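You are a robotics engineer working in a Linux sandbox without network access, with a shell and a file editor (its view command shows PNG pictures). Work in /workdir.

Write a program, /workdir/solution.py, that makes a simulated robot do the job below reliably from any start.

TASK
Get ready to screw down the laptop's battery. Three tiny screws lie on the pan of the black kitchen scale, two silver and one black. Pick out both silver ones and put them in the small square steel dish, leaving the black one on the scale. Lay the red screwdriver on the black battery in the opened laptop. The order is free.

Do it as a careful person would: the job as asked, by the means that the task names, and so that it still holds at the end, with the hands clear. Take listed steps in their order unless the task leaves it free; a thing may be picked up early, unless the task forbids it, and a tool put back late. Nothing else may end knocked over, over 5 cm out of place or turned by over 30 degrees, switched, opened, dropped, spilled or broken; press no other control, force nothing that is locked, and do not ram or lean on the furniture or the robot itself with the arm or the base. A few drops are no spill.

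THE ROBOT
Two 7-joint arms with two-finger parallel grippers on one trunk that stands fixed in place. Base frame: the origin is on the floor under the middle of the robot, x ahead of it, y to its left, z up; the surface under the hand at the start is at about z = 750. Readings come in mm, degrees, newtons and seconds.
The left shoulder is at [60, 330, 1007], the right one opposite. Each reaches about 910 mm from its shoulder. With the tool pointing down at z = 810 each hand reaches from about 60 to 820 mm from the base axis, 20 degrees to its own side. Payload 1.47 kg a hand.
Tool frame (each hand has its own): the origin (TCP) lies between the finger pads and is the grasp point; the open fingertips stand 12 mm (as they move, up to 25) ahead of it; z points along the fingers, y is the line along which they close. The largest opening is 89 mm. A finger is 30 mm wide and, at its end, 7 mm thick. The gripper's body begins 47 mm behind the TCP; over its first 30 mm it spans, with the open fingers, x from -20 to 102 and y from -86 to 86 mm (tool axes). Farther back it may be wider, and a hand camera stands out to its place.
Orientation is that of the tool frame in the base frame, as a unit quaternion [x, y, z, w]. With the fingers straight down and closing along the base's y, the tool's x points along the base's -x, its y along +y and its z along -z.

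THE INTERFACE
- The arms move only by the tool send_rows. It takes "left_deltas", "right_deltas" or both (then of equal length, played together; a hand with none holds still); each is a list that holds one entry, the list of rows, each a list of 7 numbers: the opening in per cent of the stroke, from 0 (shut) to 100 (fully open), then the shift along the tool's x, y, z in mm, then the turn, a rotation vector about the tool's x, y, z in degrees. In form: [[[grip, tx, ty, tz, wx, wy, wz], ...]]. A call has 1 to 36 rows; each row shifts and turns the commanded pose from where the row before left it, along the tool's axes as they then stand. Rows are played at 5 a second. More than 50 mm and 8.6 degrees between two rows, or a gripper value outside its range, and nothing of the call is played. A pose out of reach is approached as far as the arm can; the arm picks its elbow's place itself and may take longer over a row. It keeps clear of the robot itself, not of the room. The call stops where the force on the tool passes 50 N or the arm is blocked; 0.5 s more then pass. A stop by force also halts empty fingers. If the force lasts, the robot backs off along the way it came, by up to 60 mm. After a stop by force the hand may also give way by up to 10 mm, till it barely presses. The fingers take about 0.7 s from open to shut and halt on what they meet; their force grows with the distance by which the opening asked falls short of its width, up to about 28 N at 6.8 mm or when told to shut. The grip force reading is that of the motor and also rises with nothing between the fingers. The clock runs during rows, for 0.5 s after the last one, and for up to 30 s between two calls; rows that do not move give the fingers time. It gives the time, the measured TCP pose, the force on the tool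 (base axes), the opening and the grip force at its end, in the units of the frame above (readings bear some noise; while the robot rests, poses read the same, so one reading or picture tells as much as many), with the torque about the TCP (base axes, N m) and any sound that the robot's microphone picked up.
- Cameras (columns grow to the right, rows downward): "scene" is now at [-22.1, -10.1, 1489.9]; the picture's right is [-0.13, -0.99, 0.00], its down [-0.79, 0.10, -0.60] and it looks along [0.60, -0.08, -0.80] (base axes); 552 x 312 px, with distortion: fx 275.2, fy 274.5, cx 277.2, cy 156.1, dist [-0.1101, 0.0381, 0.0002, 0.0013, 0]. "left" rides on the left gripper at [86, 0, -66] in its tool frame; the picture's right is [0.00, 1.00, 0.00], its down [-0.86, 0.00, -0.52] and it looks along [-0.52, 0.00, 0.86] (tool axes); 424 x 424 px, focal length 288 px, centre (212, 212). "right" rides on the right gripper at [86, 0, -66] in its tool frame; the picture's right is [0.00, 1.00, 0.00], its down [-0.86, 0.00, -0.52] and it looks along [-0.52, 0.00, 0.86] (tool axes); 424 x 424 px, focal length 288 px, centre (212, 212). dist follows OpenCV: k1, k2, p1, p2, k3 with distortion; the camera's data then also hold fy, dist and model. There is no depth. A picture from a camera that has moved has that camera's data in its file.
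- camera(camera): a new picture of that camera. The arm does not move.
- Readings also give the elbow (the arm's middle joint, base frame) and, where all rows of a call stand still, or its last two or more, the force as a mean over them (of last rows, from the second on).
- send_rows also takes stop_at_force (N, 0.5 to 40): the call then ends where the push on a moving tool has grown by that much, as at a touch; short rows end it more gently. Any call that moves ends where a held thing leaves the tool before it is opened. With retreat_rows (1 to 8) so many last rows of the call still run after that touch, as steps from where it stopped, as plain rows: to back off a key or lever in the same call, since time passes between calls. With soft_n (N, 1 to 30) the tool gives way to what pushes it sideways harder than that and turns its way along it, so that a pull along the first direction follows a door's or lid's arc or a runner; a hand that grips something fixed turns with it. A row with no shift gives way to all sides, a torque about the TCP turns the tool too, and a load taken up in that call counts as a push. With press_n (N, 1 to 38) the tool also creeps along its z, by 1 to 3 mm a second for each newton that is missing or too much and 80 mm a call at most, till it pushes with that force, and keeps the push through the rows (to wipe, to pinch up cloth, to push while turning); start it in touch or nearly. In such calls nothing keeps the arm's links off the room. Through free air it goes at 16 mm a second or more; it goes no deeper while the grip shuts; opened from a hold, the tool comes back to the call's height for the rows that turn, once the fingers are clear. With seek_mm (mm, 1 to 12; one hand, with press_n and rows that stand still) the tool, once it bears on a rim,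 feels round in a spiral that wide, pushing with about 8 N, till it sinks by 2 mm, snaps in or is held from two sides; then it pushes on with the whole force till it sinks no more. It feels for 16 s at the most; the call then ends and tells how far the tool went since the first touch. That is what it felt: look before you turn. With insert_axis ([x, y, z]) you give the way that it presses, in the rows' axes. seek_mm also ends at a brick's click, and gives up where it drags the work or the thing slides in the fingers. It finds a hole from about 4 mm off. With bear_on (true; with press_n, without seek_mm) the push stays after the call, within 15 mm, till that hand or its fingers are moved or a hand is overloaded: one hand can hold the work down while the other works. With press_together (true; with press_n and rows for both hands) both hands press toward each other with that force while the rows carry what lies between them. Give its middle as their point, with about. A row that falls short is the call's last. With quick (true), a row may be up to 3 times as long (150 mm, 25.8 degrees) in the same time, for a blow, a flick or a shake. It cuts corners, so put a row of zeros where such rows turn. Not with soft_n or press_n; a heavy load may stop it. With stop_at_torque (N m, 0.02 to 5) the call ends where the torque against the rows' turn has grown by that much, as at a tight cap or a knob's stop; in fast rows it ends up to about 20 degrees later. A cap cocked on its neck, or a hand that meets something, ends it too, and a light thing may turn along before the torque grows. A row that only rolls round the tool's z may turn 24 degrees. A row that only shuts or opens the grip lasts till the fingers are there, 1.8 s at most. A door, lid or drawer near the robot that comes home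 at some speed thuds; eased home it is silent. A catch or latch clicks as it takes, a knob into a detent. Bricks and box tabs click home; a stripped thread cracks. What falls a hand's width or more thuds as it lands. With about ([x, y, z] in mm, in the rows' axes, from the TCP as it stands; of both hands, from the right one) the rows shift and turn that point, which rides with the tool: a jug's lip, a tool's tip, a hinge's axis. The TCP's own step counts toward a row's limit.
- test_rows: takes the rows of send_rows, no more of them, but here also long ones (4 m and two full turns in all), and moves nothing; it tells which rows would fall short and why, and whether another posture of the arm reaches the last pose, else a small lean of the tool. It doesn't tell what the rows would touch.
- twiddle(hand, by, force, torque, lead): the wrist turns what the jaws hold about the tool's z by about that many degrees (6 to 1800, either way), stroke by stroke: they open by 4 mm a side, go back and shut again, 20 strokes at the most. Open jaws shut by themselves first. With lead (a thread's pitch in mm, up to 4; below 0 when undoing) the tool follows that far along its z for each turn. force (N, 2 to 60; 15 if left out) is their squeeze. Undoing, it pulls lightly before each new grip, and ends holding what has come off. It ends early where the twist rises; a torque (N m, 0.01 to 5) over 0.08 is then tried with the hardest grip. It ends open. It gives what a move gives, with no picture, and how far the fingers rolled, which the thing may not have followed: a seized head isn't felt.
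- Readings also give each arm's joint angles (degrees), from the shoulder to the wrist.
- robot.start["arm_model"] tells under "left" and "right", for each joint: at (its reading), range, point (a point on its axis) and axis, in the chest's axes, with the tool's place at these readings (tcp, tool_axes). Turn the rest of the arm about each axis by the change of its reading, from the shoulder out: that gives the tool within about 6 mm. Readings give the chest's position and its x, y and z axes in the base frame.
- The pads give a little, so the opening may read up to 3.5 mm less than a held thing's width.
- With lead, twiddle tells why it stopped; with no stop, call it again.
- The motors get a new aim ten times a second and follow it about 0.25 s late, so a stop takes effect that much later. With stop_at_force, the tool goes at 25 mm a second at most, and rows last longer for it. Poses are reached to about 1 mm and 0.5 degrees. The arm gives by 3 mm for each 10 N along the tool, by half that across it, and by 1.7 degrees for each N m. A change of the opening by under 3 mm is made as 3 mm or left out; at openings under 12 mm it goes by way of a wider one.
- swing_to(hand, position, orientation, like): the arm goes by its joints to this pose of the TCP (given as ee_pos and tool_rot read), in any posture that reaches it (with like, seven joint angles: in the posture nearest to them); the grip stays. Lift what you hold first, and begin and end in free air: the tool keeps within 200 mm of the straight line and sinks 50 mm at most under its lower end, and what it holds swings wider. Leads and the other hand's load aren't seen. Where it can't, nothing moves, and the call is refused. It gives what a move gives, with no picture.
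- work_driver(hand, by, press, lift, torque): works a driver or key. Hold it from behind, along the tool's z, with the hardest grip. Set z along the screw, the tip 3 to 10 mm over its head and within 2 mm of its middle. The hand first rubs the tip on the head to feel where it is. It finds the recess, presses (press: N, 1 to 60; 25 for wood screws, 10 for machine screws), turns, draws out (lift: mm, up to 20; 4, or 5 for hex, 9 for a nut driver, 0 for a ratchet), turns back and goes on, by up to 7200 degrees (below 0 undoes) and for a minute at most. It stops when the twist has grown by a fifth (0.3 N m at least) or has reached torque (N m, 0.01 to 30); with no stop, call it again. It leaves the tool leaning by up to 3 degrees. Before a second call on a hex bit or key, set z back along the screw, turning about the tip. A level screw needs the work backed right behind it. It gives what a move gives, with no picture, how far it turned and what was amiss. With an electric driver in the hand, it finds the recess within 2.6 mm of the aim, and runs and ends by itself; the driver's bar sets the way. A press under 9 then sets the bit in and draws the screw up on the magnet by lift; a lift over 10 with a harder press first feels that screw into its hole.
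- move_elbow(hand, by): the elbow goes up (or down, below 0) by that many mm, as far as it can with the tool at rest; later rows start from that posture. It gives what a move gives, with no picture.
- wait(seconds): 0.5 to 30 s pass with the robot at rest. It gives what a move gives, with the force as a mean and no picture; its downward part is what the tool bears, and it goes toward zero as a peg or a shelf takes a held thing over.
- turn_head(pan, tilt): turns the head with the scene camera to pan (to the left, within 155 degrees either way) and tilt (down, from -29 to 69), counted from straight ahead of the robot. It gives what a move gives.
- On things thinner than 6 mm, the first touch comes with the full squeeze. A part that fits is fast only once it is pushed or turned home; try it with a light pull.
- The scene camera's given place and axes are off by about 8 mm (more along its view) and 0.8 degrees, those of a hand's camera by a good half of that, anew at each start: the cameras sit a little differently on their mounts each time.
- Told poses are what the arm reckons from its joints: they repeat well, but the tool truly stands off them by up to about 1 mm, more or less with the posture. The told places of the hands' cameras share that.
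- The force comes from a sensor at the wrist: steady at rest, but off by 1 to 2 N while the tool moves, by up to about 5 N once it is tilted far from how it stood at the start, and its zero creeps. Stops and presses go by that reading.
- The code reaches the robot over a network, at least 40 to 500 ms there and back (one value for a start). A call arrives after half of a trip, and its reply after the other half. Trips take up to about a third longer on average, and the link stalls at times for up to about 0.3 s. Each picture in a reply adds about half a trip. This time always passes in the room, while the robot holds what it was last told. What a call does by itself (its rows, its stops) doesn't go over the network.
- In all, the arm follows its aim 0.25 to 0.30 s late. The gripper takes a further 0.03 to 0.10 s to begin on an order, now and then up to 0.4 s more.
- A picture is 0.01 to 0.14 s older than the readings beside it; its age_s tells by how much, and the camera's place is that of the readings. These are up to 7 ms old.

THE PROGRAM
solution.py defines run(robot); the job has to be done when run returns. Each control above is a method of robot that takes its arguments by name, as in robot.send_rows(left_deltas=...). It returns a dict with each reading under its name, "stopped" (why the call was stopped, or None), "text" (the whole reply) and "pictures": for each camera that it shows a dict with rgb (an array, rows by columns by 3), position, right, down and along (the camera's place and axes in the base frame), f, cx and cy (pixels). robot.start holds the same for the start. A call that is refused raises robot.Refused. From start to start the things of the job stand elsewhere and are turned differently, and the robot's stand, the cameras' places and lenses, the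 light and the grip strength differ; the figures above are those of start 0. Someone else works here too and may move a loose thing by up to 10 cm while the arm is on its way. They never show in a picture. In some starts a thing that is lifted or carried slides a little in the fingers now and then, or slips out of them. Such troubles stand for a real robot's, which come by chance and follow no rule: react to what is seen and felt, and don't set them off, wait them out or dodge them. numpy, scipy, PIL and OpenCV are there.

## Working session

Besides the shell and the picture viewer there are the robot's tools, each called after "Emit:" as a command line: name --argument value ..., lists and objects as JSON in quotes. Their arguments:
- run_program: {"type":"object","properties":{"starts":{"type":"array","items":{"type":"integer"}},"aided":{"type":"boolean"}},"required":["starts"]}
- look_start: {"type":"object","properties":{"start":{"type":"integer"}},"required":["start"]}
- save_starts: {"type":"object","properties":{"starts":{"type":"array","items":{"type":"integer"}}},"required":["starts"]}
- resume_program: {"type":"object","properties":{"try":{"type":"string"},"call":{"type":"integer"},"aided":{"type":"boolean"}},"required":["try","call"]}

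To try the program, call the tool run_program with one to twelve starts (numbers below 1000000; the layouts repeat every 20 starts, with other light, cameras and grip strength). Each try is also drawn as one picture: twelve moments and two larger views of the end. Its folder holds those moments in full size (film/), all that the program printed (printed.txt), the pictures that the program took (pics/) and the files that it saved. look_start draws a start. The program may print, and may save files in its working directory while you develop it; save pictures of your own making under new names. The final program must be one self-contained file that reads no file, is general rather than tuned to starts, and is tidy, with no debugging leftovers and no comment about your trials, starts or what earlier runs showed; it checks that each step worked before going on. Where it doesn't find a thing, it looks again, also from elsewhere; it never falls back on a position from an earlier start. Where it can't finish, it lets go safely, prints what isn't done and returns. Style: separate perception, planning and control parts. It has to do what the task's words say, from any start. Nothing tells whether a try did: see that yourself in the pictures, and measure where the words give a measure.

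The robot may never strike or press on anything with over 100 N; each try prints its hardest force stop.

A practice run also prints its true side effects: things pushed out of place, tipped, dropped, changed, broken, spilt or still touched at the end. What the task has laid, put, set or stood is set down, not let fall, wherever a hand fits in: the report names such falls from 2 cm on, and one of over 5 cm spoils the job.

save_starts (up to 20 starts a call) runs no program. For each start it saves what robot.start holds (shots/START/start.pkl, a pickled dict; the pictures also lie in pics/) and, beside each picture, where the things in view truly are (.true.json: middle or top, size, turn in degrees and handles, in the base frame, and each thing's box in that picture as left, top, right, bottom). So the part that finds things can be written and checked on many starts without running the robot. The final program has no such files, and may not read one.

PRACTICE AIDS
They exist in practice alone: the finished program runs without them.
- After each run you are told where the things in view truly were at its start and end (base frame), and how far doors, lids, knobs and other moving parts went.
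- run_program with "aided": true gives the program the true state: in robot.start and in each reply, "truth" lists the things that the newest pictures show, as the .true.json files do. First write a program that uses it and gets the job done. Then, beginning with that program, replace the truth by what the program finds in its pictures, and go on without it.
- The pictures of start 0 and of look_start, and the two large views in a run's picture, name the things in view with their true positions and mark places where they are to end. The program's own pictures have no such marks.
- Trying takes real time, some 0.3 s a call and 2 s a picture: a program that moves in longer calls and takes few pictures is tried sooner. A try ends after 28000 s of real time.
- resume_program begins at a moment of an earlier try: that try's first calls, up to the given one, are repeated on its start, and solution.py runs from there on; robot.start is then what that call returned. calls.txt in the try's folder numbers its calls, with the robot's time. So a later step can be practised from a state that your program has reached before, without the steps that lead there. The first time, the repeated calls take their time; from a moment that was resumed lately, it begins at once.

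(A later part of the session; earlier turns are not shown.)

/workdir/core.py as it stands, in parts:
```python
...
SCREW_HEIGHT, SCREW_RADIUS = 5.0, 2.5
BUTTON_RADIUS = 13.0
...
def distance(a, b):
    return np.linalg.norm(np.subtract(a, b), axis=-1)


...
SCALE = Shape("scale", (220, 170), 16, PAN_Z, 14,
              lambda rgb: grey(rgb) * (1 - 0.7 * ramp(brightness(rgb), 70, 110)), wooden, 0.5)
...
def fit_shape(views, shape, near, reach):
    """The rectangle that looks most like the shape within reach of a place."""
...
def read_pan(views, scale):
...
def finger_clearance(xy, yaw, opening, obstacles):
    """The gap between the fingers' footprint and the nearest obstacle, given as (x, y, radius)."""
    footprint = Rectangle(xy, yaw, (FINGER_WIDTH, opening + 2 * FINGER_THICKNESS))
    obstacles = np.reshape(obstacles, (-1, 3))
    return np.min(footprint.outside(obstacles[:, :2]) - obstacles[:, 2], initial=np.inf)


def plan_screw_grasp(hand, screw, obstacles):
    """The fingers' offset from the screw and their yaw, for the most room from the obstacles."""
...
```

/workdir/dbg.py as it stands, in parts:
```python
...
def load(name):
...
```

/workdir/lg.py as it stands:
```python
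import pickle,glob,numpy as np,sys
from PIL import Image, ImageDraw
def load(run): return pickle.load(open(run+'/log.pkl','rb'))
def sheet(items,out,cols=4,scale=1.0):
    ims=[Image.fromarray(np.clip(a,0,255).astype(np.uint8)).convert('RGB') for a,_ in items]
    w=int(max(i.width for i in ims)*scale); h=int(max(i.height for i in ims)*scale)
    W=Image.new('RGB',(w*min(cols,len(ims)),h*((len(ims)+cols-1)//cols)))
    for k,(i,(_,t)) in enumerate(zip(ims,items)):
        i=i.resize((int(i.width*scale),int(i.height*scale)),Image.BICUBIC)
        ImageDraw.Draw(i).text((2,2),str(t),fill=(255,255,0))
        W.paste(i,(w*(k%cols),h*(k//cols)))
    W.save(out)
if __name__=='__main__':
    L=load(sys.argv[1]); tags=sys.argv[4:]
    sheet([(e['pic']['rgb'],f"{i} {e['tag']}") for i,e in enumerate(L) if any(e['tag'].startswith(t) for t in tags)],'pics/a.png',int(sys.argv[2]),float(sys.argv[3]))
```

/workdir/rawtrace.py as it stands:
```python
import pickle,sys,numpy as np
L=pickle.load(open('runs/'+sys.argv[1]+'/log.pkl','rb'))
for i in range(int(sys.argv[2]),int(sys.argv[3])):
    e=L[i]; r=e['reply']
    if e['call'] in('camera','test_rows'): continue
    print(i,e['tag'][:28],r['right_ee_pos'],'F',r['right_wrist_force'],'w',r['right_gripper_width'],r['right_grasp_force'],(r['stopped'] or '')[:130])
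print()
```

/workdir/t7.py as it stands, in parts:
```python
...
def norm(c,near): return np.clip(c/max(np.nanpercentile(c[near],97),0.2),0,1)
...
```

```bash
cd /workdir && cat wrap.py inject.py dbg.py trace.py picks.py result.py; ls runs | tail -20
```

```text
# ---- development wrapper ----
import pickle as _pickle
_lenses = []
_Lens = Lens
def Lens():
    _lenses.append(_Lens()); return _lenses[-1]
class _Logged:
    def __init__(self, robot):
        self._r = robot; self.start = robot.start; self.Refused = robot.Refused
        self.log = [dict(call='start', args={}, reply=robot.start, tag='start')]; self.tag = ''
    def __getattr__(self, name):
        def call(**k):
            import inspect
            where = '<'.join(f.function for f in inspect.stack(0)[1:9] if f.function not in ('run', 'exec', '_play', 'carry_out', '<dictcomp>', '<module>', '<genexpr>', 'step'))
            try: r = getattr(self._r, name)(**k)
            except self.Refused as e:
                self.log.append(dict(call='test_rows', args=k, reply=dict(text='REFUSED ' + name + ' ' + str(e)), tag=where)); raise
            self.log.append(dict(call=name, args=k, reply=r, tag=where, lens={h: (l.gains, l.mount.copy()) for h, l in zip(('left', 'right'), _lenses)}))
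            return r
        return call
_run = run
def run(robot):
    robot = _Logged(robot)
    try: _run(robot)
    finally: _pickle.dump(robot.log, open('log.pkl', 'wb'))

# ---- development: fault injection ----
import inspect as _inspect
_move = Arm.move
_done = set()
def _faulty_move(self, place, yaw=None, lean=0.0, step=40.0, within=3.0):
    caller = _inspect.stack(0)[1].function
    key = int(self.robot.start['pictures']['left']['rgb'].sum())
    if caller in ('_put_in_dish', '_lay') and caller not in _done and self.holds():
        _done.add(caller)
        part = {'_put_in_dish': SCREW_PARTS, '_lay': DRIVER_PARTS}[caller]
        part = part[key % len(part)]
        _move(self, self.place + part * (np.asarray(place) - self.place), self.yaw + part * (yaw - self.yaw), part * lean, step, within)
        self.set_opening(self.width + 12); self.set_opening(0.0)
        print('INJECTED', caller, part, np.round(self.place))
        raise Trouble('injected')
    _move(self, place, yaw, lean, step, within)
Arm.move = _faulty_move
SCREW_PARTS = (0.02, 0.15, 0.3, 0.45, 0.6, 0.75, 0.9)
DRIVER_PARTS = (0.05, 0.3, 0.4, 0.5)
import pickle,glob,numpy as np
from core import *
from lg import sheet
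np.set_printoptions(precision=1,suppress=True,linewidth=200)
def load(name):
    run=glob.glob(f'runs/{name}')[0]; L=pickle.load(open(run+'/log.pkl','rb')); V=[]; width={}; fin=[e['lens'] for e in L if 'lens' in e][-1]
    for i,e in enumerate(L):
        r=e['reply']
        for h in('left','right'):
            if h+'_gripper_width' in r: width[h]=r[h+'_gripper_width']
        if e['call']=='camera':
            h=e['args']['camera']; l=Lens(); l.gains,l.mount=fin[h]
            v=View(r['pictures'][h],width[h],l); v.i,v.tag,v.hand,v.truth=i,e['tag'],h,r.get('truth'); V.append(v)
    return L,V
def top(v,c,half,z,step):
    g=Grid(c,half,step); im,ok=v.top_view(g,z); im[~ok]=(0,0,80); return im*1.3
import pickle,sys,numpy as np
from core import *
L=pickle.load(open(sys.argv[1]+'/log.pkl','rb')); a=int(sys.argv[2]) if len(sys.argv)>2 else 0; b=int(sys.argv[3]) if len(sys.argv)>3 else len(L)
for i,e in enumerate(L):
    if not a<=i<b: continue
    r=e['reply']; k=e['args']
    if e['call']=='test_rows':
        if 'every row' not in r['text']: print(i,'test',e['tag'][:40],r['text'][:140])
        continue
    if e['call']=='camera':
        if 'look_from' not in e['tag']: print(i,'pic',e['tag'][:40])
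        continue
    h='left' if 'left_deltas' in k or k.get('hand')=='left' else 'right'
    y,l,_=(Rotation.from_quat(r[h+'_tool_rot'])*tool_rotation(0).inv()).as_euler('ZXY',degrees=True)
    J=r.get(h+'_joint angles') or []
    print(i,h[0],np.round(r[h+'_ee_pos']).astype(int),f"y{y:.0f} l{-l:.0f} w{r[h+'_gripper_width']:.1f}",'J',np.round(J).astype(int)[[0,1,2,6]] if len(J) else '',e['tag'][:38],(r['stopped'] or '')[:100] if 'changed by as much' not in (r['stopped'] or '') else 'TOUCH','SHORT' if 'out of reach' in r['text'] else '')
from dbg import *
import sys
items=[]
for n in sys.argv[1:]:
    L,V=load(n)
    for v in V:
        if v.hand=='right' and v.tag.startswith('look<_pick'):
            r=[e['reply'] for e in L[v.i:v.i+6] if e['tag'].startswith(('set_opening<_pick','advance<feel_down<_pick'))]
            if not r: r=[L[v.i-1]['reply']]
            p=r[-1]['right_ee_pos']; w=r[-1]['right_gripper_width']
            items.append((v.rgb[190:330,142:282].repeat(2,0).repeat(2,1)*1.3,f"{n[-2:]} #{v.i} {np.int64(p)} w{w:.1f}"))
sheet(items,'pics/a.png',6,1.0)
import sys,glob,json,os,re,numpy as np,cv2
from PIL import Image
from lg import sheet
# the last look into the dish and the last look at the pan of each try, from the pictures the program took
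items=[]
runs=sorted(sum((glob.glob(f'runs/{p}*') for p in sys.argv[1:]),[]),key=lambda r:int(r.split('start')[1]))
for run in runs:
    P=[]
    for f in sorted(glob.glob(run+'/pics/*right.png')):
        j=f[:-4]+'.json'
        if os.path.exists(j): P.append((f,json.load(open(j))))
    z=lambda p:p[1]['position'][2]
    dish=[p for p in P if abs(z(p)-901)<4]; pan=[p for p in P if abs(z(p)-946)<4]
    name=run.split('start')[1]
    if dish: items.append((np.array(Image.open(dish[-2][0]))[35:175,142:282].repeat(2,0).repeat(2,1),name))
    if pan: items.append((cv2.resize(np.array(Image.open(pan[-2][0]))[0:330,47:377],(280,280),interpolation=cv2.INTER_AREA)*1.4,name))
sheet(items,'pics/a.png',6,1.0)
010_start65
010_start67
010_start68
010_start69
010_start70
011_start0
011_start3
011_start7
011_start8
012_start0
012_start7
012_start8
013_start72
013_start73
013_start74
013_start75
013_start76
013_start77
013_start78
013_start79
```

```bash
cd /workdir && cat runs/013_start74/printed.txt; ls runs/013_start74; python trace.py runs/013_start74 95 | cut -c1-190
```

```text
INJECTED _lay 0.5 [707. 114. 813.]
Trouble in trying to lay the red screwdriver on the battery: injected
INJECTED _put_in_dish 0.6 [375. -90. 815.]
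Trouble in trying to put both silver screws in the dish: injected
Trouble in trying to put both silver screws in the dish: the fingers did not come down beside the screw
The black screw could not be made out on the scale.
Done: lay the red screwdriver on the battery
Done: put both silver screws in the dish
calls.txt
film
film.png
log.pkl
pics
printed.txt
solution.py
96 r [ 411 -181  836] y-31 l0 w88.8 J [  29   -4   -6 -125] move<_faulty_move<look_from<_views_aro  
99 r [478  -2 881] y-17 l-0 w88.8 J [  35   17    3 -124] move<_faulty_move<look_from<_views_aro  
102 r [479  -3 880] y-101 l0 w88.8 J [ 43  17  -5 -43] move<_faulty_move<look_from<_views_aro  
105 r [478  -1 880] y177 l-0 w88.8 J [ 54  18 -17  37] move<_faulty_move<look_from<_views_aro  
108 r [478  -3 880] y93 l0 w88.8 J [ 63  19 -27 118] move<_faulty_move<look_from<_views_aro  
110 r [431   6 826] y-179 l-0 w88.8 J [ 56  17 -14  37] move<_faulty_move<_pick  
111 r [431   6 826] y-179 l-0 w22.4 J [ 56  17 -14  37] set_opening<_pick  
112 r [431   4 806] y-179 l0 w22.4 J [ 55  20 -13  35] move<_faulty_move<_pick  
113 pic look<_pick<_run_code
114 r [430   5 793] y-179 l0 w22.4 J [ 55  21 -13  35] advance<feel_down<_pick TOUCH 
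115 r [430   5 794] y-179 l0 w22.4 J [ 55  21 -13  35] advance<feel_down<_pick  
116 r [430   5 794] y-179 l0 w4.8 J [ 55  21 -13  35] set_opening<_pick  
117 r [431   5 816] y-179 l0 w4.8 J [ 55  18 -13  36] move<_faulty_move<rise_to<_put_in_dish  
118 r [374 -90 815] y175 l0 w4.8 J [ 54   2 -16  42] move<_faulty_move<_put_in_dish  
119 r [375 -90 815] y175 l0 w16.8 J [ 54   2 -16  42] set_opening<_faulty_move<_put_in_dish  
120 r [375 -90 815] y175 l0 w0.0 J [ 54   2 -16  42] set_opening<_faulty_move<_put_in_dish  
121 r [375 -90 836] y175 l0 w0.0 J [ 54  -2 -16  43] advance<_back_off<_safely  
122 r [375 -90 836] y175 l0 w88.8 J [ 54  -2 -16  43] set_opening<_back_off<_safely  
124 r [ 373 -112  835] y89 l-0 w88.8 J [ 47  -4 -12 126] move<_faulty_move<look_from<_views_aro  
127 r [ 332 -180  835] y-151 l-0 w88.8 J [ 58 -20 -31  12] move<_faulty_move<look_from<_views_aro  
130 r [ 411 -181  836] y-31 l0 w88.8 J [  84   -8  -62 -118] move<_faulty_move<look_from<_views_aro  
132 r [ 410 -180  929] y-31 l0 w88.8 J [  77  -23  -50 -108] move<_faulty_move<rise_to<look_from<_v  
133 r [477   0 929] y-17 l0 w88.8 J [  35   14    4 -124] swing<look_from<_views_around<_views_o  
135 r [478  -1 881] y-17 l-0 w88.8 J [  34   17    4 -124] move<_faulty_move<look_from<_views_aro  
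138 r [477   0 880] y-100 l-0 w88.8 J [ 42  17  -4 -43] move<_faulty_move<look_from<_views_aro  
141 r [477   0 879] y176 l-0 w88.8 J [ 54  18 -17  38] move<_faulty_move<look_from<_views_aro  
144 r [478   0 881] y93 l0 w88.8 J [ 65  19 -29 117] move<_faulty_move<look_from<_views_aro  
146 r [462 -77 826] y-148 l-0 w88.8 J [ 45  13 -13  -3] move<_faulty_move<_pick  
147 r [462 -77 826] y-148 l-0 w22.4 J [ 45  13 -13  -3] set_opening<_pick  
148 r [461 -78 806] y-148 l0 w22.4 J [ 44  16 -12  -4] move<_faulty_move<_pick  
149 pic look<_pick<_run_code
150 r [461 -77 793] y-148 l0 w22.4 J [ 47  17 -15  -6] advance<feel_down<_pick TOUCH 
151 r [461 -77 794] y-148 l0 w22.4 J [ 47  17 -15  -6] advance<feel_down<_pick  
152 r [461 -77 793] y-148 l0 w22.4 J [ 47  18 -15  -6] shut_pressing<_pick  
153 r [462 -76 793] y-148 l0 w4.8 J [ 47  18 -15  -5] shut_pressing<_pick  
154 r [461 -77 812] y-148 l0 w4.8 J [ 47  15 -15  -4] move<_faulty_move<rise_to<_put_in_dish  
155 r [ 337 -152  816] y171 l0 w4.8 J [ 48 -11 -16  45] move<_faulty_move<_put_in_dish  
156 pic look<_put_in_dish<_run_code
157 r [ 370 -169  816] y171 l-0 w4.8 J [ 46  -7 -19  40] move<_faulty_move<_put_in_dish  
158 pic look<_put_in_dish<_run_code
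159 r [ 370 -169  779] y171 l-0 w4.8 J [ 46   0 -19  37] advance<feel_down<_put_in_dish TOUCH 
160 r [ 370 -169  780] y171 l-0 w4.8 J [ 46   0 -19  37] advance<feel_down<_put_in_dish  
161 r [ 370 -169  780] y171 l-0 w12.8 J [ 46   0 -19  37] set_opening<_put_in_dish  
162 r [ 370 -168  835] y171 l-0 w12.8 J [ 45 -10 -18  41] advance<_put_in_dish  
163 r [ 370 -168  835] y171 l-0 w88.8 J [ 45 -10 -18  41] set_opening<_look_in_dish  
165 r [ 372 -112  835] y89 l-0 w88.8 J [ 41  -4  -6 126] move<_faulty_move<look_from<_views_aro  
168 r [ 333 -180  834] y-151 l0 w88.8 J [ 49 -19 -22   8] move<_faulty_move<look_from<_views_aro  
171 r [ 410 -180  835] y-31 l0 w88.8 J [  67   -6  -44 -121] move<_faulty_move<look_from<_views_aro  
174 r [478   0 879] y-17 l-0 w88.8 J [  71   21  -36 -136] move<_faulty_move<look_from<_views_aro  
177 r [478  -2 882] y-100 l0 w88.8 J [ 85  26 -52 -58] move<_faulty_move<look_from<_views_aro  
180 r [479   0 879] y177 l-0 w88.8 J [ 94  35 -66  17] move<_faulty_move<look_from<_views_aro  
183 r [479   0 880] y93 l0 w88.8 J [100  48 -78  92] move<_faulty_move<look_from<_views_aro  
185 r [479   0 930] y93 l0 w88.8 J [102  45 -83  94] move<_faulty_move<rise_to<look_from<_v  
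186 r [569   1 930] y88 l-0 w88.8 J [ 36  29  -4 124] swing<look_from<_views_around<_screws_  
188 r [568   1 818] y88 l-0 w88.8 J [ 36  36  -4 123] move<_faulty_move<look_from<_views_aro  
191 r [569   1 818] y150 l0 w88.8 J [27 36  8 66] move<_faulty_move<look_from<_views_aro  
194 r [569   1 818] y-147 l-0 w88.8 J [18 37 19  9] move<_faulty_move<look_from<_views_aro  
197 r [568   1 818] y-84 l0 w88.8 J [  8  40  32 -48] move<_faulty_move<look_from<_views_aro  
200 r [569   1 819] y-22 l-0 w88.8 J [   0   44   42 -106] move<_faulty_move<look_from<_views_aro  
203 r [375 -89 850] y-18 l0 w88.8 J [ -30   -8   67 -133] move<_faulty_move<look_from<_views_aro  
206 r [374 -89 850] y-101 l0 w88.8 J [-43 -18  80 -60] move<_faulty_move<look_from<_views_aro  
209 r [375 -89 850] y176 l0 w88.8 J [-50 -38  84   7] move<_faulty_move<look_from<_views_aro  
212 r [375 -89 850] y92 l0 w88.8 J [-53 -55  83  81] move<_faulty_move<look_from<_views_aro  
214 r [382 -98 828] y-108 l0 w88.8 J [-54 -19  91 -58] move<_faulty_move<_pick  
215 r [382 -99 826] y-93 l-0 w88.8 J [-55 -15  91 -69] move<_faulty_move<_pick  
216 r [382 -99 826] y-93 l-0 w21.6 J [-55 -15  92 -69] set_opening<_pick  
217 r [386 -99 792] y-94 l-1 w22.4 J [-72 -19 110 -74] move<_faulty_move<_pick  
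218 r [387 -99 791] y-94 l-1 w23.2 J [-72 -19 110 -74] move<_faulty_move<_pick  
219 r [ 381 -100  788] y-94 l-0 w22.8 J [-72 -19 110 -74] move<_faulty_move<_pick  
220 r [ 383 -100  788] y-94 l0 w23.2 J [-73 -19 111 -74] move<_faulty_move<_pick  
221 pic look<_pick<_run_code
222 r [382 -99 783] y-94 l0 w21.6 J [-74 -20 113 -75] advance<feel_down<_pick TOUCH 
223 r [382 -99 784] y-93 l0 w21.6 J [-74 -20 112 -75] advance<feel_down<_pick  
224 r [383 -99 837] y-94 l0 w21.6 J [-51 -15  87 -68] advance<_back_off<_safely  
225 r [382 -98 836] y-93 l0 w88.4 J [-51 -15  87 -68] set_opening<_back_off<_safely  
226 r [383 -98 930] y-93 l0 w88.4 J [-32 -25  62 -72] move<_faulty_move<rise_to<look_from<_v  
227 r [ 409 -180  929] y-31 l0 w88.4 J [  30  -15   -6 -124] swing<look_from<_views_around<_views_o  
229 r [ 410 -179  835] y-31 l0 w88.4 J [  30   -4   -7 -125] move<_faulty_move<look_from<_views_aro  
232 r [ 331 -178  835] y-151 l0 w88.4 J [ 20 -18  10  -4] move<_faulty_move<look_from<_views_aro  
235 r [ 372 -111  836] y89 l-0 w88.4 J [  6  -5  29 123] move<_faulty_move<look_from<_views_aro  
238 r [478   0 880] y93 l0 w88.4 J [ 12  19  29 133] move<_faulty_move<look_from<_views_aro  
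241 r [478  -1 881] y177 l0 w88.4 J [ 2 21 40 53] move<_faulty_move<look_from<_views_aro  
244 r [478   0 879] y-100 l-0 w88.4 J [-11  28  56 -23] move<_faulty_move<look_from<_views_aro  
247 r [479   0 880] y-17 l0 w88.4 J [-20  39  70 -98] move<_faulty_move<look_from<_views_aro  
249 r [479   0 930] y-17 l0 w88.4 J [ -22   36   75 -100] move<_faulty_move<rise_to<look_from<_v  
250 r [495 -30 930] y-20 l0 w88.4 J [  32   13    3 -124] swing<look_from<_views_around<_views_o  
252 r [495 -31 880] y-20 l-0 w88.4 J [  32   16    3 -125] move<_faulty_move<look_from<_views_aro  
255 r [495 -31 880] y-104 l-0 w88.4 J [ 40  17  -5 -43] move<_faulty_move<look_from<_views_aro  
258 r [495 -31 880] y173 l0 w88.4 J [ 51  17 -17  37] move<_faulty_move<look_from<_views_aro  
261 r [495 -31 880] y89 l-0 w88.4 J [ 62  19 -30 117] move<_faulty_move<look_from<_views_aro  
264 r [582 -65 817] y82 l0 w88.4 J [ 51  35 -28 112] move<_faulty_move<look_from<_views_aro  
267 r [580 -65 819] y144 l-0 w88.4 J [ 40  32 -16  56] move<_faulty_move<look_from<_views_aro  
270 r [580 -65 818] y-153 l0 w88.4 J [32 32 -6 -3] move<_faulty_move<look_from<_views_aro  
273 r [581 -65 818] y-90 l-0 w88.4 J [ 21  32   6 -60] move<_faulty_move<look_from<_views_aro  
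276 r [580 -65 818] y-28 l-0 w88.4 J [  11   33   19 -117] move<_faulty_move<look_from<_views_aro  
279 r [375 -90 849] y-18 l0 w88.4 J [   8   -4   29 -127] move<_faulty_move<look_from<_views_aro  
282 r [375 -89 851] y-101 l-0 w88.4 J [  6  -4  32 -44] move<_faulty_move<look_from<_views_aro  
285 r [375 -89 850] y176 l0 w88.4 J [ 3 -4 35 39] move<_faulty_move<look_from<_views_aro  
288 r [375 -89 850] y92 l0 w88.4 J [  0  -4  38 122] move<_faulty_move<look_from<_views_aro  
290 r [380 -98 826] y-113 l0 w88.4 J [  5   0  31 -31] move<_faulty_move<_pick  
291 r [380 -98 826] y-113 l0 w22.4 J [  5   0  31 -31] set_opening<_pick  
292 r [380 -98 788] y-113 l0 w22.4 J [  5   7  30 -26] move<_faulty_move<_pick  
293 pic look<_pick<_run_code
294 r [379 -98 776] y-113 l-0 w22.4 J [  6   9  29 -24] advance<feel_down<_pick TOUCH 
295 r [380 -98 777] y-113 l-0 w22.4 J [  6   9  29 -24] advance<feel_down<_pick  
296 r [380 -98 775] y-113 l0 w22.4 J [  6   9  29 -24] shut_pressing<_pick  
297 r [380 -98 775] y-114 l-0 w4.4 J [  6   9  29 -23] shut_pressing<_pick  
298 r [380 -98 814] y-114 l0 w4.4 J [  5   2  31 -29] move<_faulty_move<rise_to<_put_in_dish  
299 r [ 336 -152  815] y171 l-0 w4.4 J [  2 -12  32  34] move<_faulty_move<_put_in_dish  
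300 pic look<_put_in_dish<_run_code
301 r [ 373 -147  816] y171 l0 w4.4 J [-1 -5 32 36] move<_faulty_move<_put_in_dish  
302 pic look<_put_in_dish<_run_code
303 r [ 373 -147  779] y171 l0 w4.4 J [-1  3 31 41] advance<feel_down<_put_in_dish TOUCH 
304 r [ 372 -147  780] y171 l0 w4.4 J [-1  2 31 41] advance<feel_down<_put_in_dish  
305 r [ 373 -147  780] y171 l0 w12.8 J [-1  2 31 41] set_opening<_put_in_dish  
306 r [ 372 -147  835] y171 l0 w12.8 J [ 0 -9 31 34] advance<_put_in_dish  
307 r [ 372 -147  835] y171 l0 w88.8 J [ 0 -9 31 34] set_opening<_look_in_dish  
309 r [ 371 -112  835] y89 l0 w88.8 J [ -5  -6  41 122] move<_faulty_move<look_from<_views_aro  
312 r [ 330 -180  835] y-151 l-0 w88.8 J [ 12 -19  18  -7] move<_faulty_move<look_from<_views_aro  
315 r [ 409 -181  835] y-31 l-0 w88.8 J [  21   -4    2 -126] move<_faulty_move<look_from<_views_aro  
318 r [496 -30 880] y-20 l-0 w88.8 J [  27   17    8 -123] move<_faulty_move<look_from<_views_aro  
321 r [496 -31 880] y-104 l0 w88.8 J [ 35  17  -1 -42] move<_faulty_move<look_from<_views_aro  
324 r [496 -30 880] y173 l-0 w88.8 J [ 44  17 -10  39] move<_faulty_move<look_from<_views_aro  
327 r [496 -31 880] y89 l-0 w88.8 J [ 55  18 -22 120] move<_faulty_move<look_from<_views_aro  
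329 r [ 456  -59 1021] y89 l0 w88.8 J [ 56   0 -22 125] move<_faulty_move<_clear_bench<_safely  
330 r [ 400 -330 1050] y-90 l-0 w88.8 J [  1 -27  -1 -90] swing<park<_run_code<_run_module_as_ma  
331 l [632  34 989] y14 l-0 w88.8 J [  19   38   15 -134] swing<views_from_above<_look_at_batter  
333 l [632  37 991] y14 l0 w88.8 J [  18   37   15 -134] move<_faulty_move<look_from<views_from  
336 l [623   6 989] y39 l0 w88.8 J [  23   39   11 -108] move<_faulty_move<look_from<views_from  
338 l [ 476   91 1020] y39 l0 w88.8 J [  17    0   13 -111] move<_faulty_move<_clear_bench<_safely  
339 l [ 400  340 1050] y90 l0 w88.8 J [  1 -27  -2 -91] swing<park<_run_code<_run_module_as_ma  
```

```bash
cd /workdir && python picks.py 013_start74
```

```text
(no output)
```

View /workdir/pics/a.png

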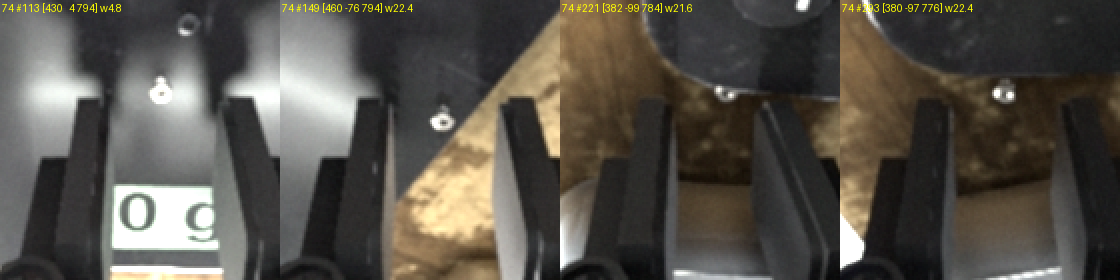

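```bash
cd /workdir && cat > t20.py <<'EOF'
from dbg import *
L,V=load('013_start74')
items=[]
for v in V:
    if v.hand=='right' and 183<v.i<250:
        f=fit_shape([v],SCALE,np.array([485.,-10]),60)
        print(v.i,np.round(f.centre),f.yaw,round(f.score,2))
        items.append((v.rgb*1.2,str(v.i)))
sheet(items,'pics/a.png',6,0.6)
EOF
python t20.py; python rawtrace.py 013_start74 210 228; sed -n 212,230p runs/013_start74/calls.txt | cut -c1-200
```

```text
184 [478.  -1.] 1.0 0.78
189 [479.  -1.] 1.0 0.37
192 [480.  -1.] 1.0 0.39
195 [480.   0.] 0.0 0.35
198 [479.   0.] 0.0 0.36
201 [479.  -1.] 0.0 0.28
204 [477.   0.] 0.0 0.42
207 [478.   1.] 0.0 0.23
210 [454.  25.] 90.0 0.25
213 [479.  -1.] 0.0 0.46
221 [468.  16.] 80.0 0.16
230 [502. -52.] 148.0 0.16
233 [480. -73.] 122.0 0.08
236 [497. -34.] 158.0 0.36
239 [496. -32.] 157.0 0.6
242 [496. -31.] 158.0 0.46
245 [496. -30.] 157.0 0.66
248 [494. -31.] 158.0 0.69
212 move<_faulty_move<look_from< [374.6, -88.8, 849.7] F [-0.5, 0.1, -0.5] w 88.8 0.1 
214 move<_faulty_move<_pick [381.7, -97.9, 827.8] F [-0.5, -0.1, -0.5] w 88.8 0.0 
215 move<_faulty_move<_pick [382.5, -98.9, 826.2] F [-0.6, 0.2, -0.8] w 88.8 0.0 
216 set_opening<_pick [382.4, -99.0, 826.1] F [-0.6, 0.2, -0.8] w 21.6 0.0 
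217 move<_faulty_move<_pick [386.5, -98.9, 791.7] F [1.7, -3.7, 10.0] w 22.4 1.6 
218 move<_faulty_move<_pick [386.8, -98.9, 791.0] F [4.3, -4.9, 15.3] w 23.2 4.1 
219 move<_faulty_move<_pick [381.3, -100.0, 787.9] F [3.4, -7.6, 16.6] w 22.8 2.7 
220 move<_faulty_move<_pick [383.0, -99.6, 787.8] F [4.4, -8.7, 17.3] w 23.2 3.0 
222 advance<feel_down<_pick [382.2, -99.0, 783.4] F [-0.4, -0.2, -0.5] w 21.6 0.1 stopped in row 4 (right hand): the force on the tool changed by as much as was asked; the commanded pose now lies on the row's lin
223 advance<feel_down<_pick [382.4, -99.0, 784.4] F [-0.5, 0.2, -0.6] w 21.6 0.2 
224 advance<_back_off<_safely [383.1, -98.9, 836.7] F [-0.4, 0.1, -0.8] w 21.6 0.1 
225 set_opening<_back_off<_safel [382.5, -98.2, 836.4] F [-0.4, 0.1, -0.6] w 88.4 0.1 
226 move<_faulty_move<rise_to<lo [382.8, -98.3, 929.9] F [-0.5, 0.1, -0.6] w 88.4 0.0 
227 swing<look_from<_views_aroun [408.7, -180.0, 929.4] F [-0.6, 0.0, -0.3] w 88.4 0.0 

212 262.0 s send_rows
213 262.1 s camera
214 267.6 s send_rows
215 268.8 s send_rows
216 270.8 s send_rows
217 272.2 s send_rows
218 273.3 s send_rows
219 274.3 s send_rows
220 275.3 s send_rows
221 275.4 s camera
222 276.8 s send_rows
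223 277.6 s send_rows
224 279.4 s send_rows
225 281.4 s send_rows
226 283.6 s send_rows
227 285.8 s swing_to
228 285.8 s test_rows
229 287.2 s send_rows
230 287.3 s camera
```

View /workdir/pics/a.png

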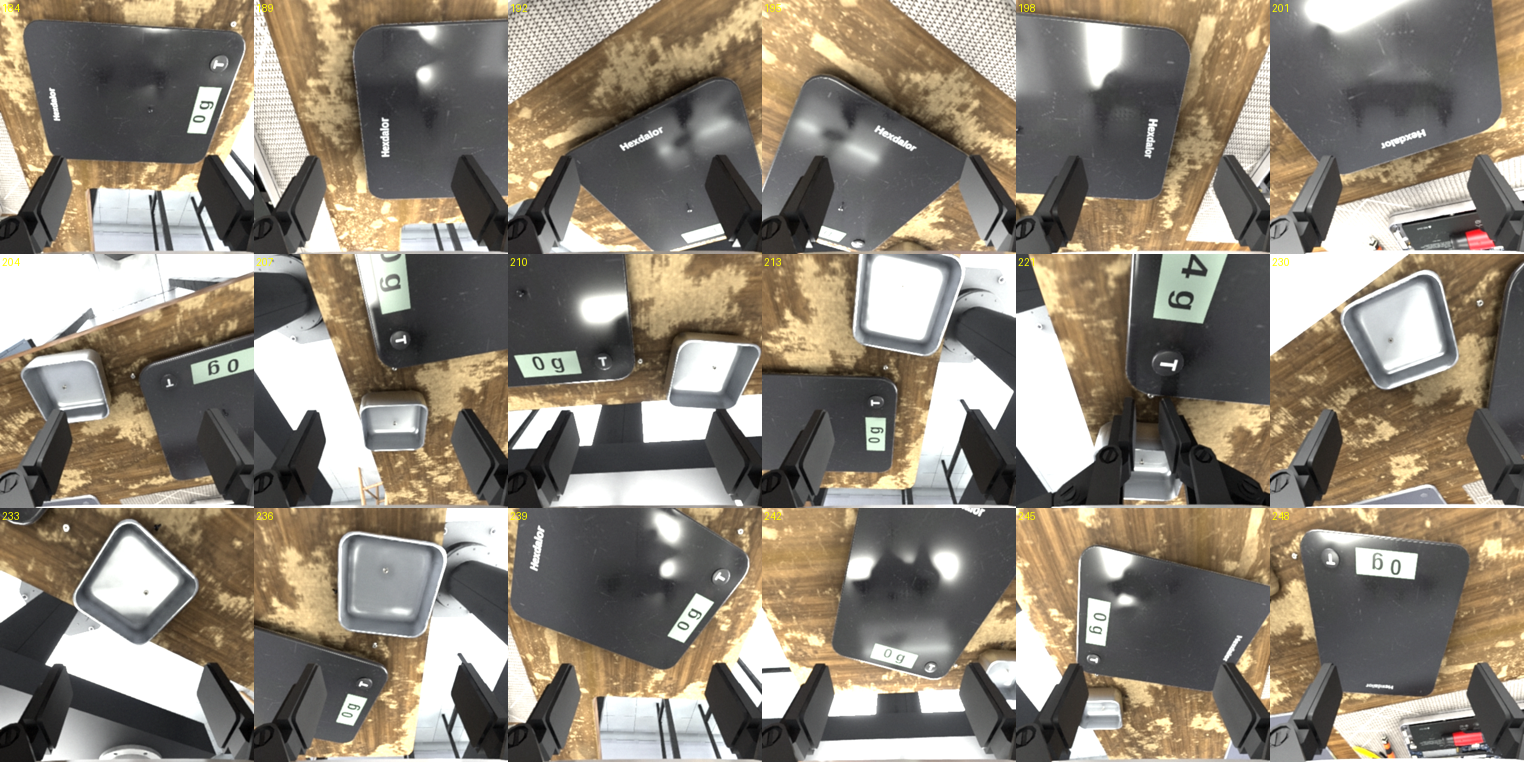

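```bash
cd /workdir && cat runs/013_start73/printed.txt; cat > t21.py <<'EOF'
from dbg import *
L,V=load('013_start73')
items=[]
vs=[v for v in V if v.hand=='right' and '_screws_on_b' in v.tag or (v.hand=='right' and 'look_from<_views_around<_screws_on_bench' in v.tag)]
print(len(vs))
for v in vs[:12]:
    items.append((v.rgb*1.2,str(v.i)))
sheet(items,'pics/a.png',4,0.9)
EOF
python t21.py
```

```text
INJECTED _lay 0.5 [708. 112. 814.]
Trouble in trying to lay the red screwdriver on the battery: injected
INJECTED _put_in_dish 0.9 [ 417. -312.  815.]
Trouble in trying to put both silver screws in the dish: injected
Trouble in trying to put both silver screws in the dish: cannot find a silver screw
Trouble in trying to put both silver screws in the dish: cannot find a silver screw
Trouble in trying to put both silver screws in the dish: cannot find a silver screw
Trouble in trying to put both silver screws in the dish: cannot find a silver screw
Done: lay the red screwdriver on the battery
Not done: put both silver screws in the dish (cannot find a silver screw)
80
```

View /workdir/pics/a.png

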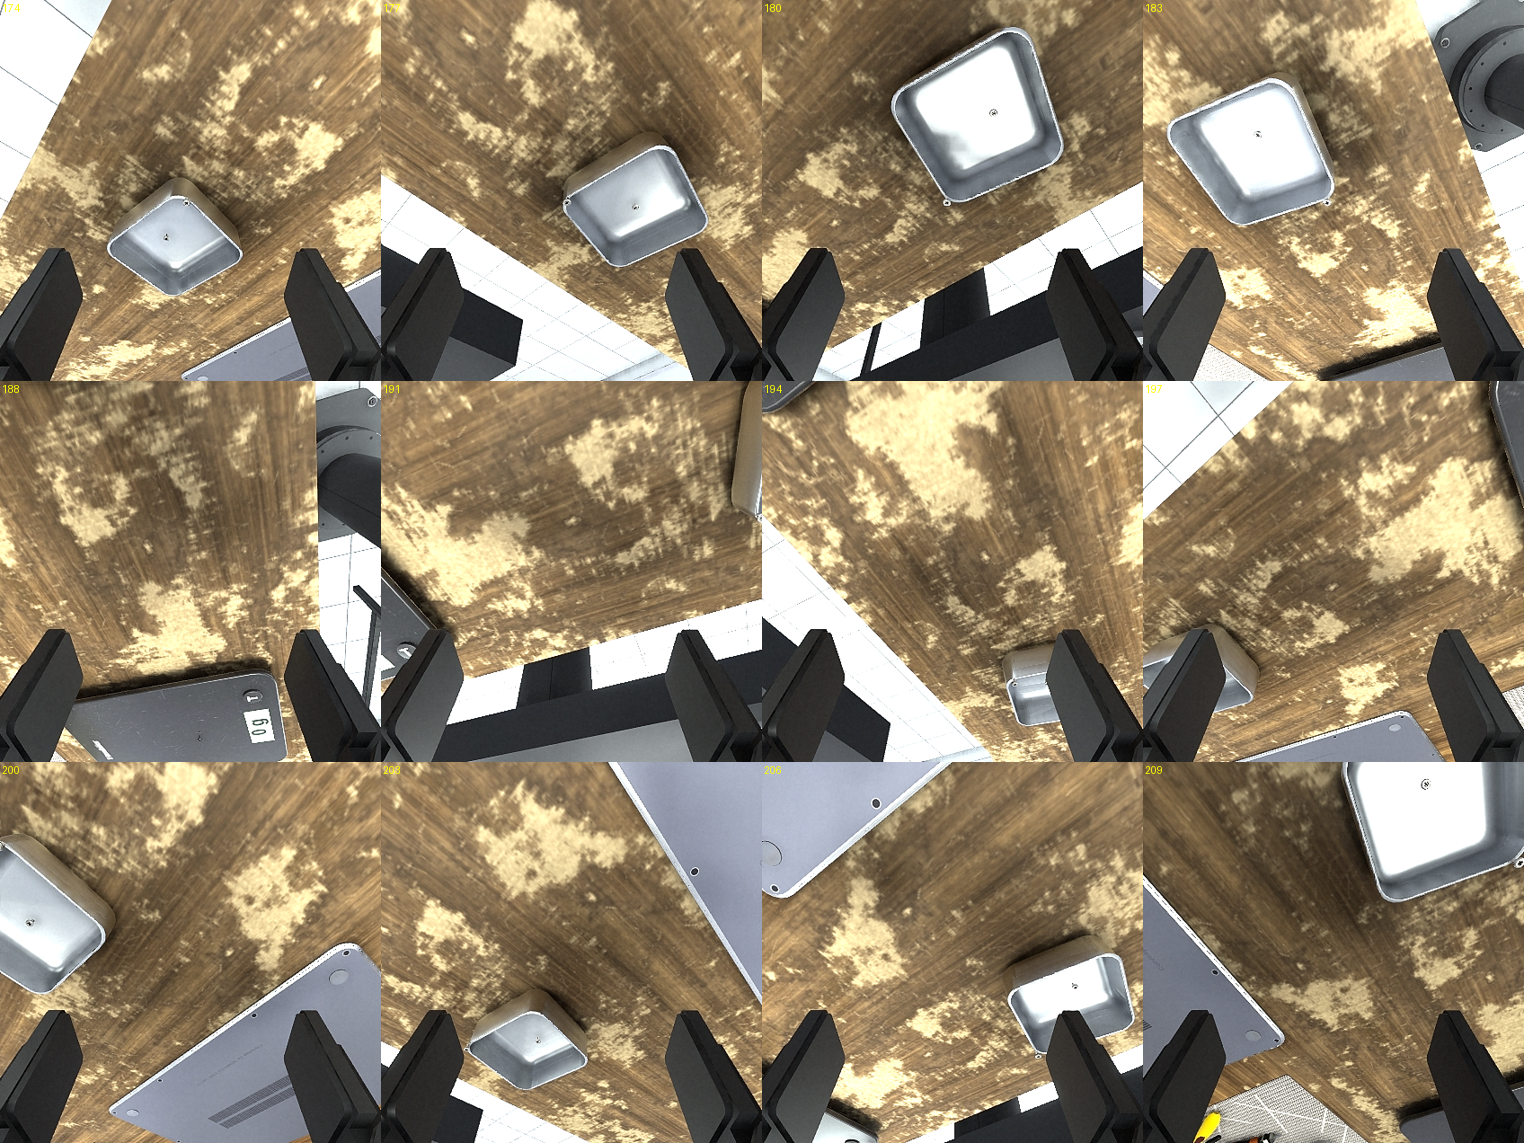

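```bash
cd /workdir && cat > t22.py <<'EOF'
from dbg import *
import glob
for run in sorted(glob.glob('runs/00[789]_*')+glob.glob('runs/013_*'),key=lambda r:int(r.split('start')[1])%20):
    n=run[5:]
    try: L,V=load(n)
    except Exception as e: print(n,e); continue
    vs=[v for v in V if v.hand=='right' and abs(v.told_at[2]-946)<4][:4]
    c=np.mean([v.told_at[:2] for v in vs],0)
    sc=fit_shape(vs,SCALE,c,60)
    p=read_pan(vs,sc)
    al=p.silver+p.black
    d=[round(float(distance(a,b))) for a,b in itertools.combinations(al,2)]
    rooms=[]
    for s in p.silver:
        ob=[(*b,BUTTON_RADIUS) for b in p.buttons]+[(*o,SCREW_RADIUS) for o in al if o is not s]
        off,yaw=plan_screw_grasp('right',s,ob); rooms.append((round(float(np.linalg.norm(off))),round(float(finger_clearance(s+off,yaw,22,ob)),1)))
    print(n,int(n.split('start')[1])%20,[np.round(s-sc.centre).tolist() for s in p.silver],[np.round(s-sc.centre).tolist() for s in p.black],d,rooms)
EOF
python t22.py
```

```text
008_start40 0 [[46.0, -34.0], [87.0, -28.0]] [[-19.0, -2.0]] [41, 72, 109] [(0, 20.3), (0, 20.8)]
008_start41 1 [] [[-22.0, 0.0]] [] []
009_start61 1 [[89.0, 27.0]] [[-20.0, 0.0]] [112] [(0, 89.8)]
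009_start62 2 [[-54.0, -2.0], [45.0, 56.0]] [[-22.0, 2.0]] [115, 32, 87] [(0, 9.4), (0, 69.1)]
008_start42 2 [[45.0, 56.0], [-52.0, -2.0]] [[-20.0, -2.0]] [113, 87, 32] [(0, 69.1), (0, 8.2)]
008_start43 3 [[92.0, -54.0], [74.0, 51.0]] [[-20.0, -0.0]] [107, 125, 107] [(0, 80.8), (0, 80.1)]
009_start63 3 [[74.0, 52.0], [92.0, -54.0]] [[-21.0, 0.0]] [108, 108, 126] [(0, 81.6), (0, 82.3)]
009_start64 4 [[52.0, 38.0], [-14.0, -48.0]] [[-24.0, 0.0]] [109, 85, 50] [(0, 64.2), (0, 23.6)]
008_start44 4 [[-12.0, -48.0], [53.0, 38.0]] [[-20.0, 0.0]] [107, 49, 83] [(0, 22.6), (0, 62.4)]
007_start25 5 [[42.0, -6.0]] [[-20.0, -1.0]] [62] [(0, 36.6)]
009_start65 5 [[42.0, -6.0]] [[-20.0, 0.0]] [63] [(0, 37.5)]
009_start66 6 [[-44.0, 28.0]] [[-22.0, 0.0]] [35] [(0, 13.0)]
008_start46 6 [[-44.0, 26.0]] [[-20.0, 0.0]] [35] [(0, 13.4)]
008_start47 7 [[56.0, 75.0], [64.0, -34.0]] [[-21.0, 0.0]] [109, 108, 92] [(0, 82.6), (0, 65.1)]
009_start67 7 [[57.0, 75.0], [64.0, -34.0]] [[-20.0, 0.0]] [109, 107, 91] [(0, 82.5), (0, 64.2)]
008_start48 8 [[-50.0, -68.0], [0.0, -3.0]] [[-20.0, 0.0]] [82, 75, 21] [(0, 7.9), (4, 7.8)]
009_start68 8 [[1.0, -4.0], [-49.0, -70.0]] [[-20.0, -0.0]] [83, 21, 75] [(4, 7.8), (0, 7.9)]
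009_start69 9 [[-10.0, 50.0], [50.0, 7.0]] [[-20.0, 0.0]] [74, 50, 70] [(0, 25.4), (0, 45.5)]
008_start49 9 [[52.0, 7.0], [-10.0, 51.0]] [[-20.0, 0.0]] [75, 72, 52] [(0, 47.4), (0, 27.2)]
009_start70 10 [[28.0, 52.0], [38.0, 10.0]] [[-22.0, 2.0]] [42, 71, 61] [(0, 17.2), (0, 18.1)]
008_start51 11 [[16.0, -66.0]] [[-20.0, -0.0]] [74] [(0, 52.3)]
013_start72 12 [[-48.0, -48.0], [-28.0, 36.0]] [[-20.0, 1.0]] [87, 56, 36] [(0, 6.1), (0, 9.6)]
013_start73 13 [[57.0, -6.0], [-7.0, -38.0]] [[-21.0, -0.0]] [72, 78, 40] [(0, 52.4), (0, 17.2)]
013_start74 14 [[-38.0, 5.0], [-16.0, -76.0]] [[-20.0, 0.0]] [84, 19, 77] [(8, 8.9), (0, 30.5)]
013_start75 15 [[-50.0, -53.0], [94.0, 60.0]] [[-22.0, 0.0]] [184, 60, 130] [(4, 6.5), (0, 109.9)]
013_start76 16 [[54.0, -0.0], [72.0, -74.0]] [[-22.0, 2.0]] [76, 76, 121] [(0, 49.6), (0, 51.7)]
013_start77 17 [[-20.0, 36.0], [38.0, 80.0]] [[-20.0, 0.0]] [73, 35, 99] [(0, 8.4), (0, 55.7)]
007_start38 18 [[38.0, 72.0], [60.0, -80.0]] [[-21.0, 0.0]] [154, 92, 115] [(0, 72.4), (0, 89.7)]
013_start78 18 [[38.0, 72.0], [60.0, -81.0]] [[-20.0, 0.0]] [154, 92, 114] [(0, 72.0), (0, 89.1)]
013_start79 19 [[0.0, -56.0], [76.0, -58.0]] [[-22.0, 1.0]] [76, 61, 115] [(0, 38.5), (0, 51.7)]
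```

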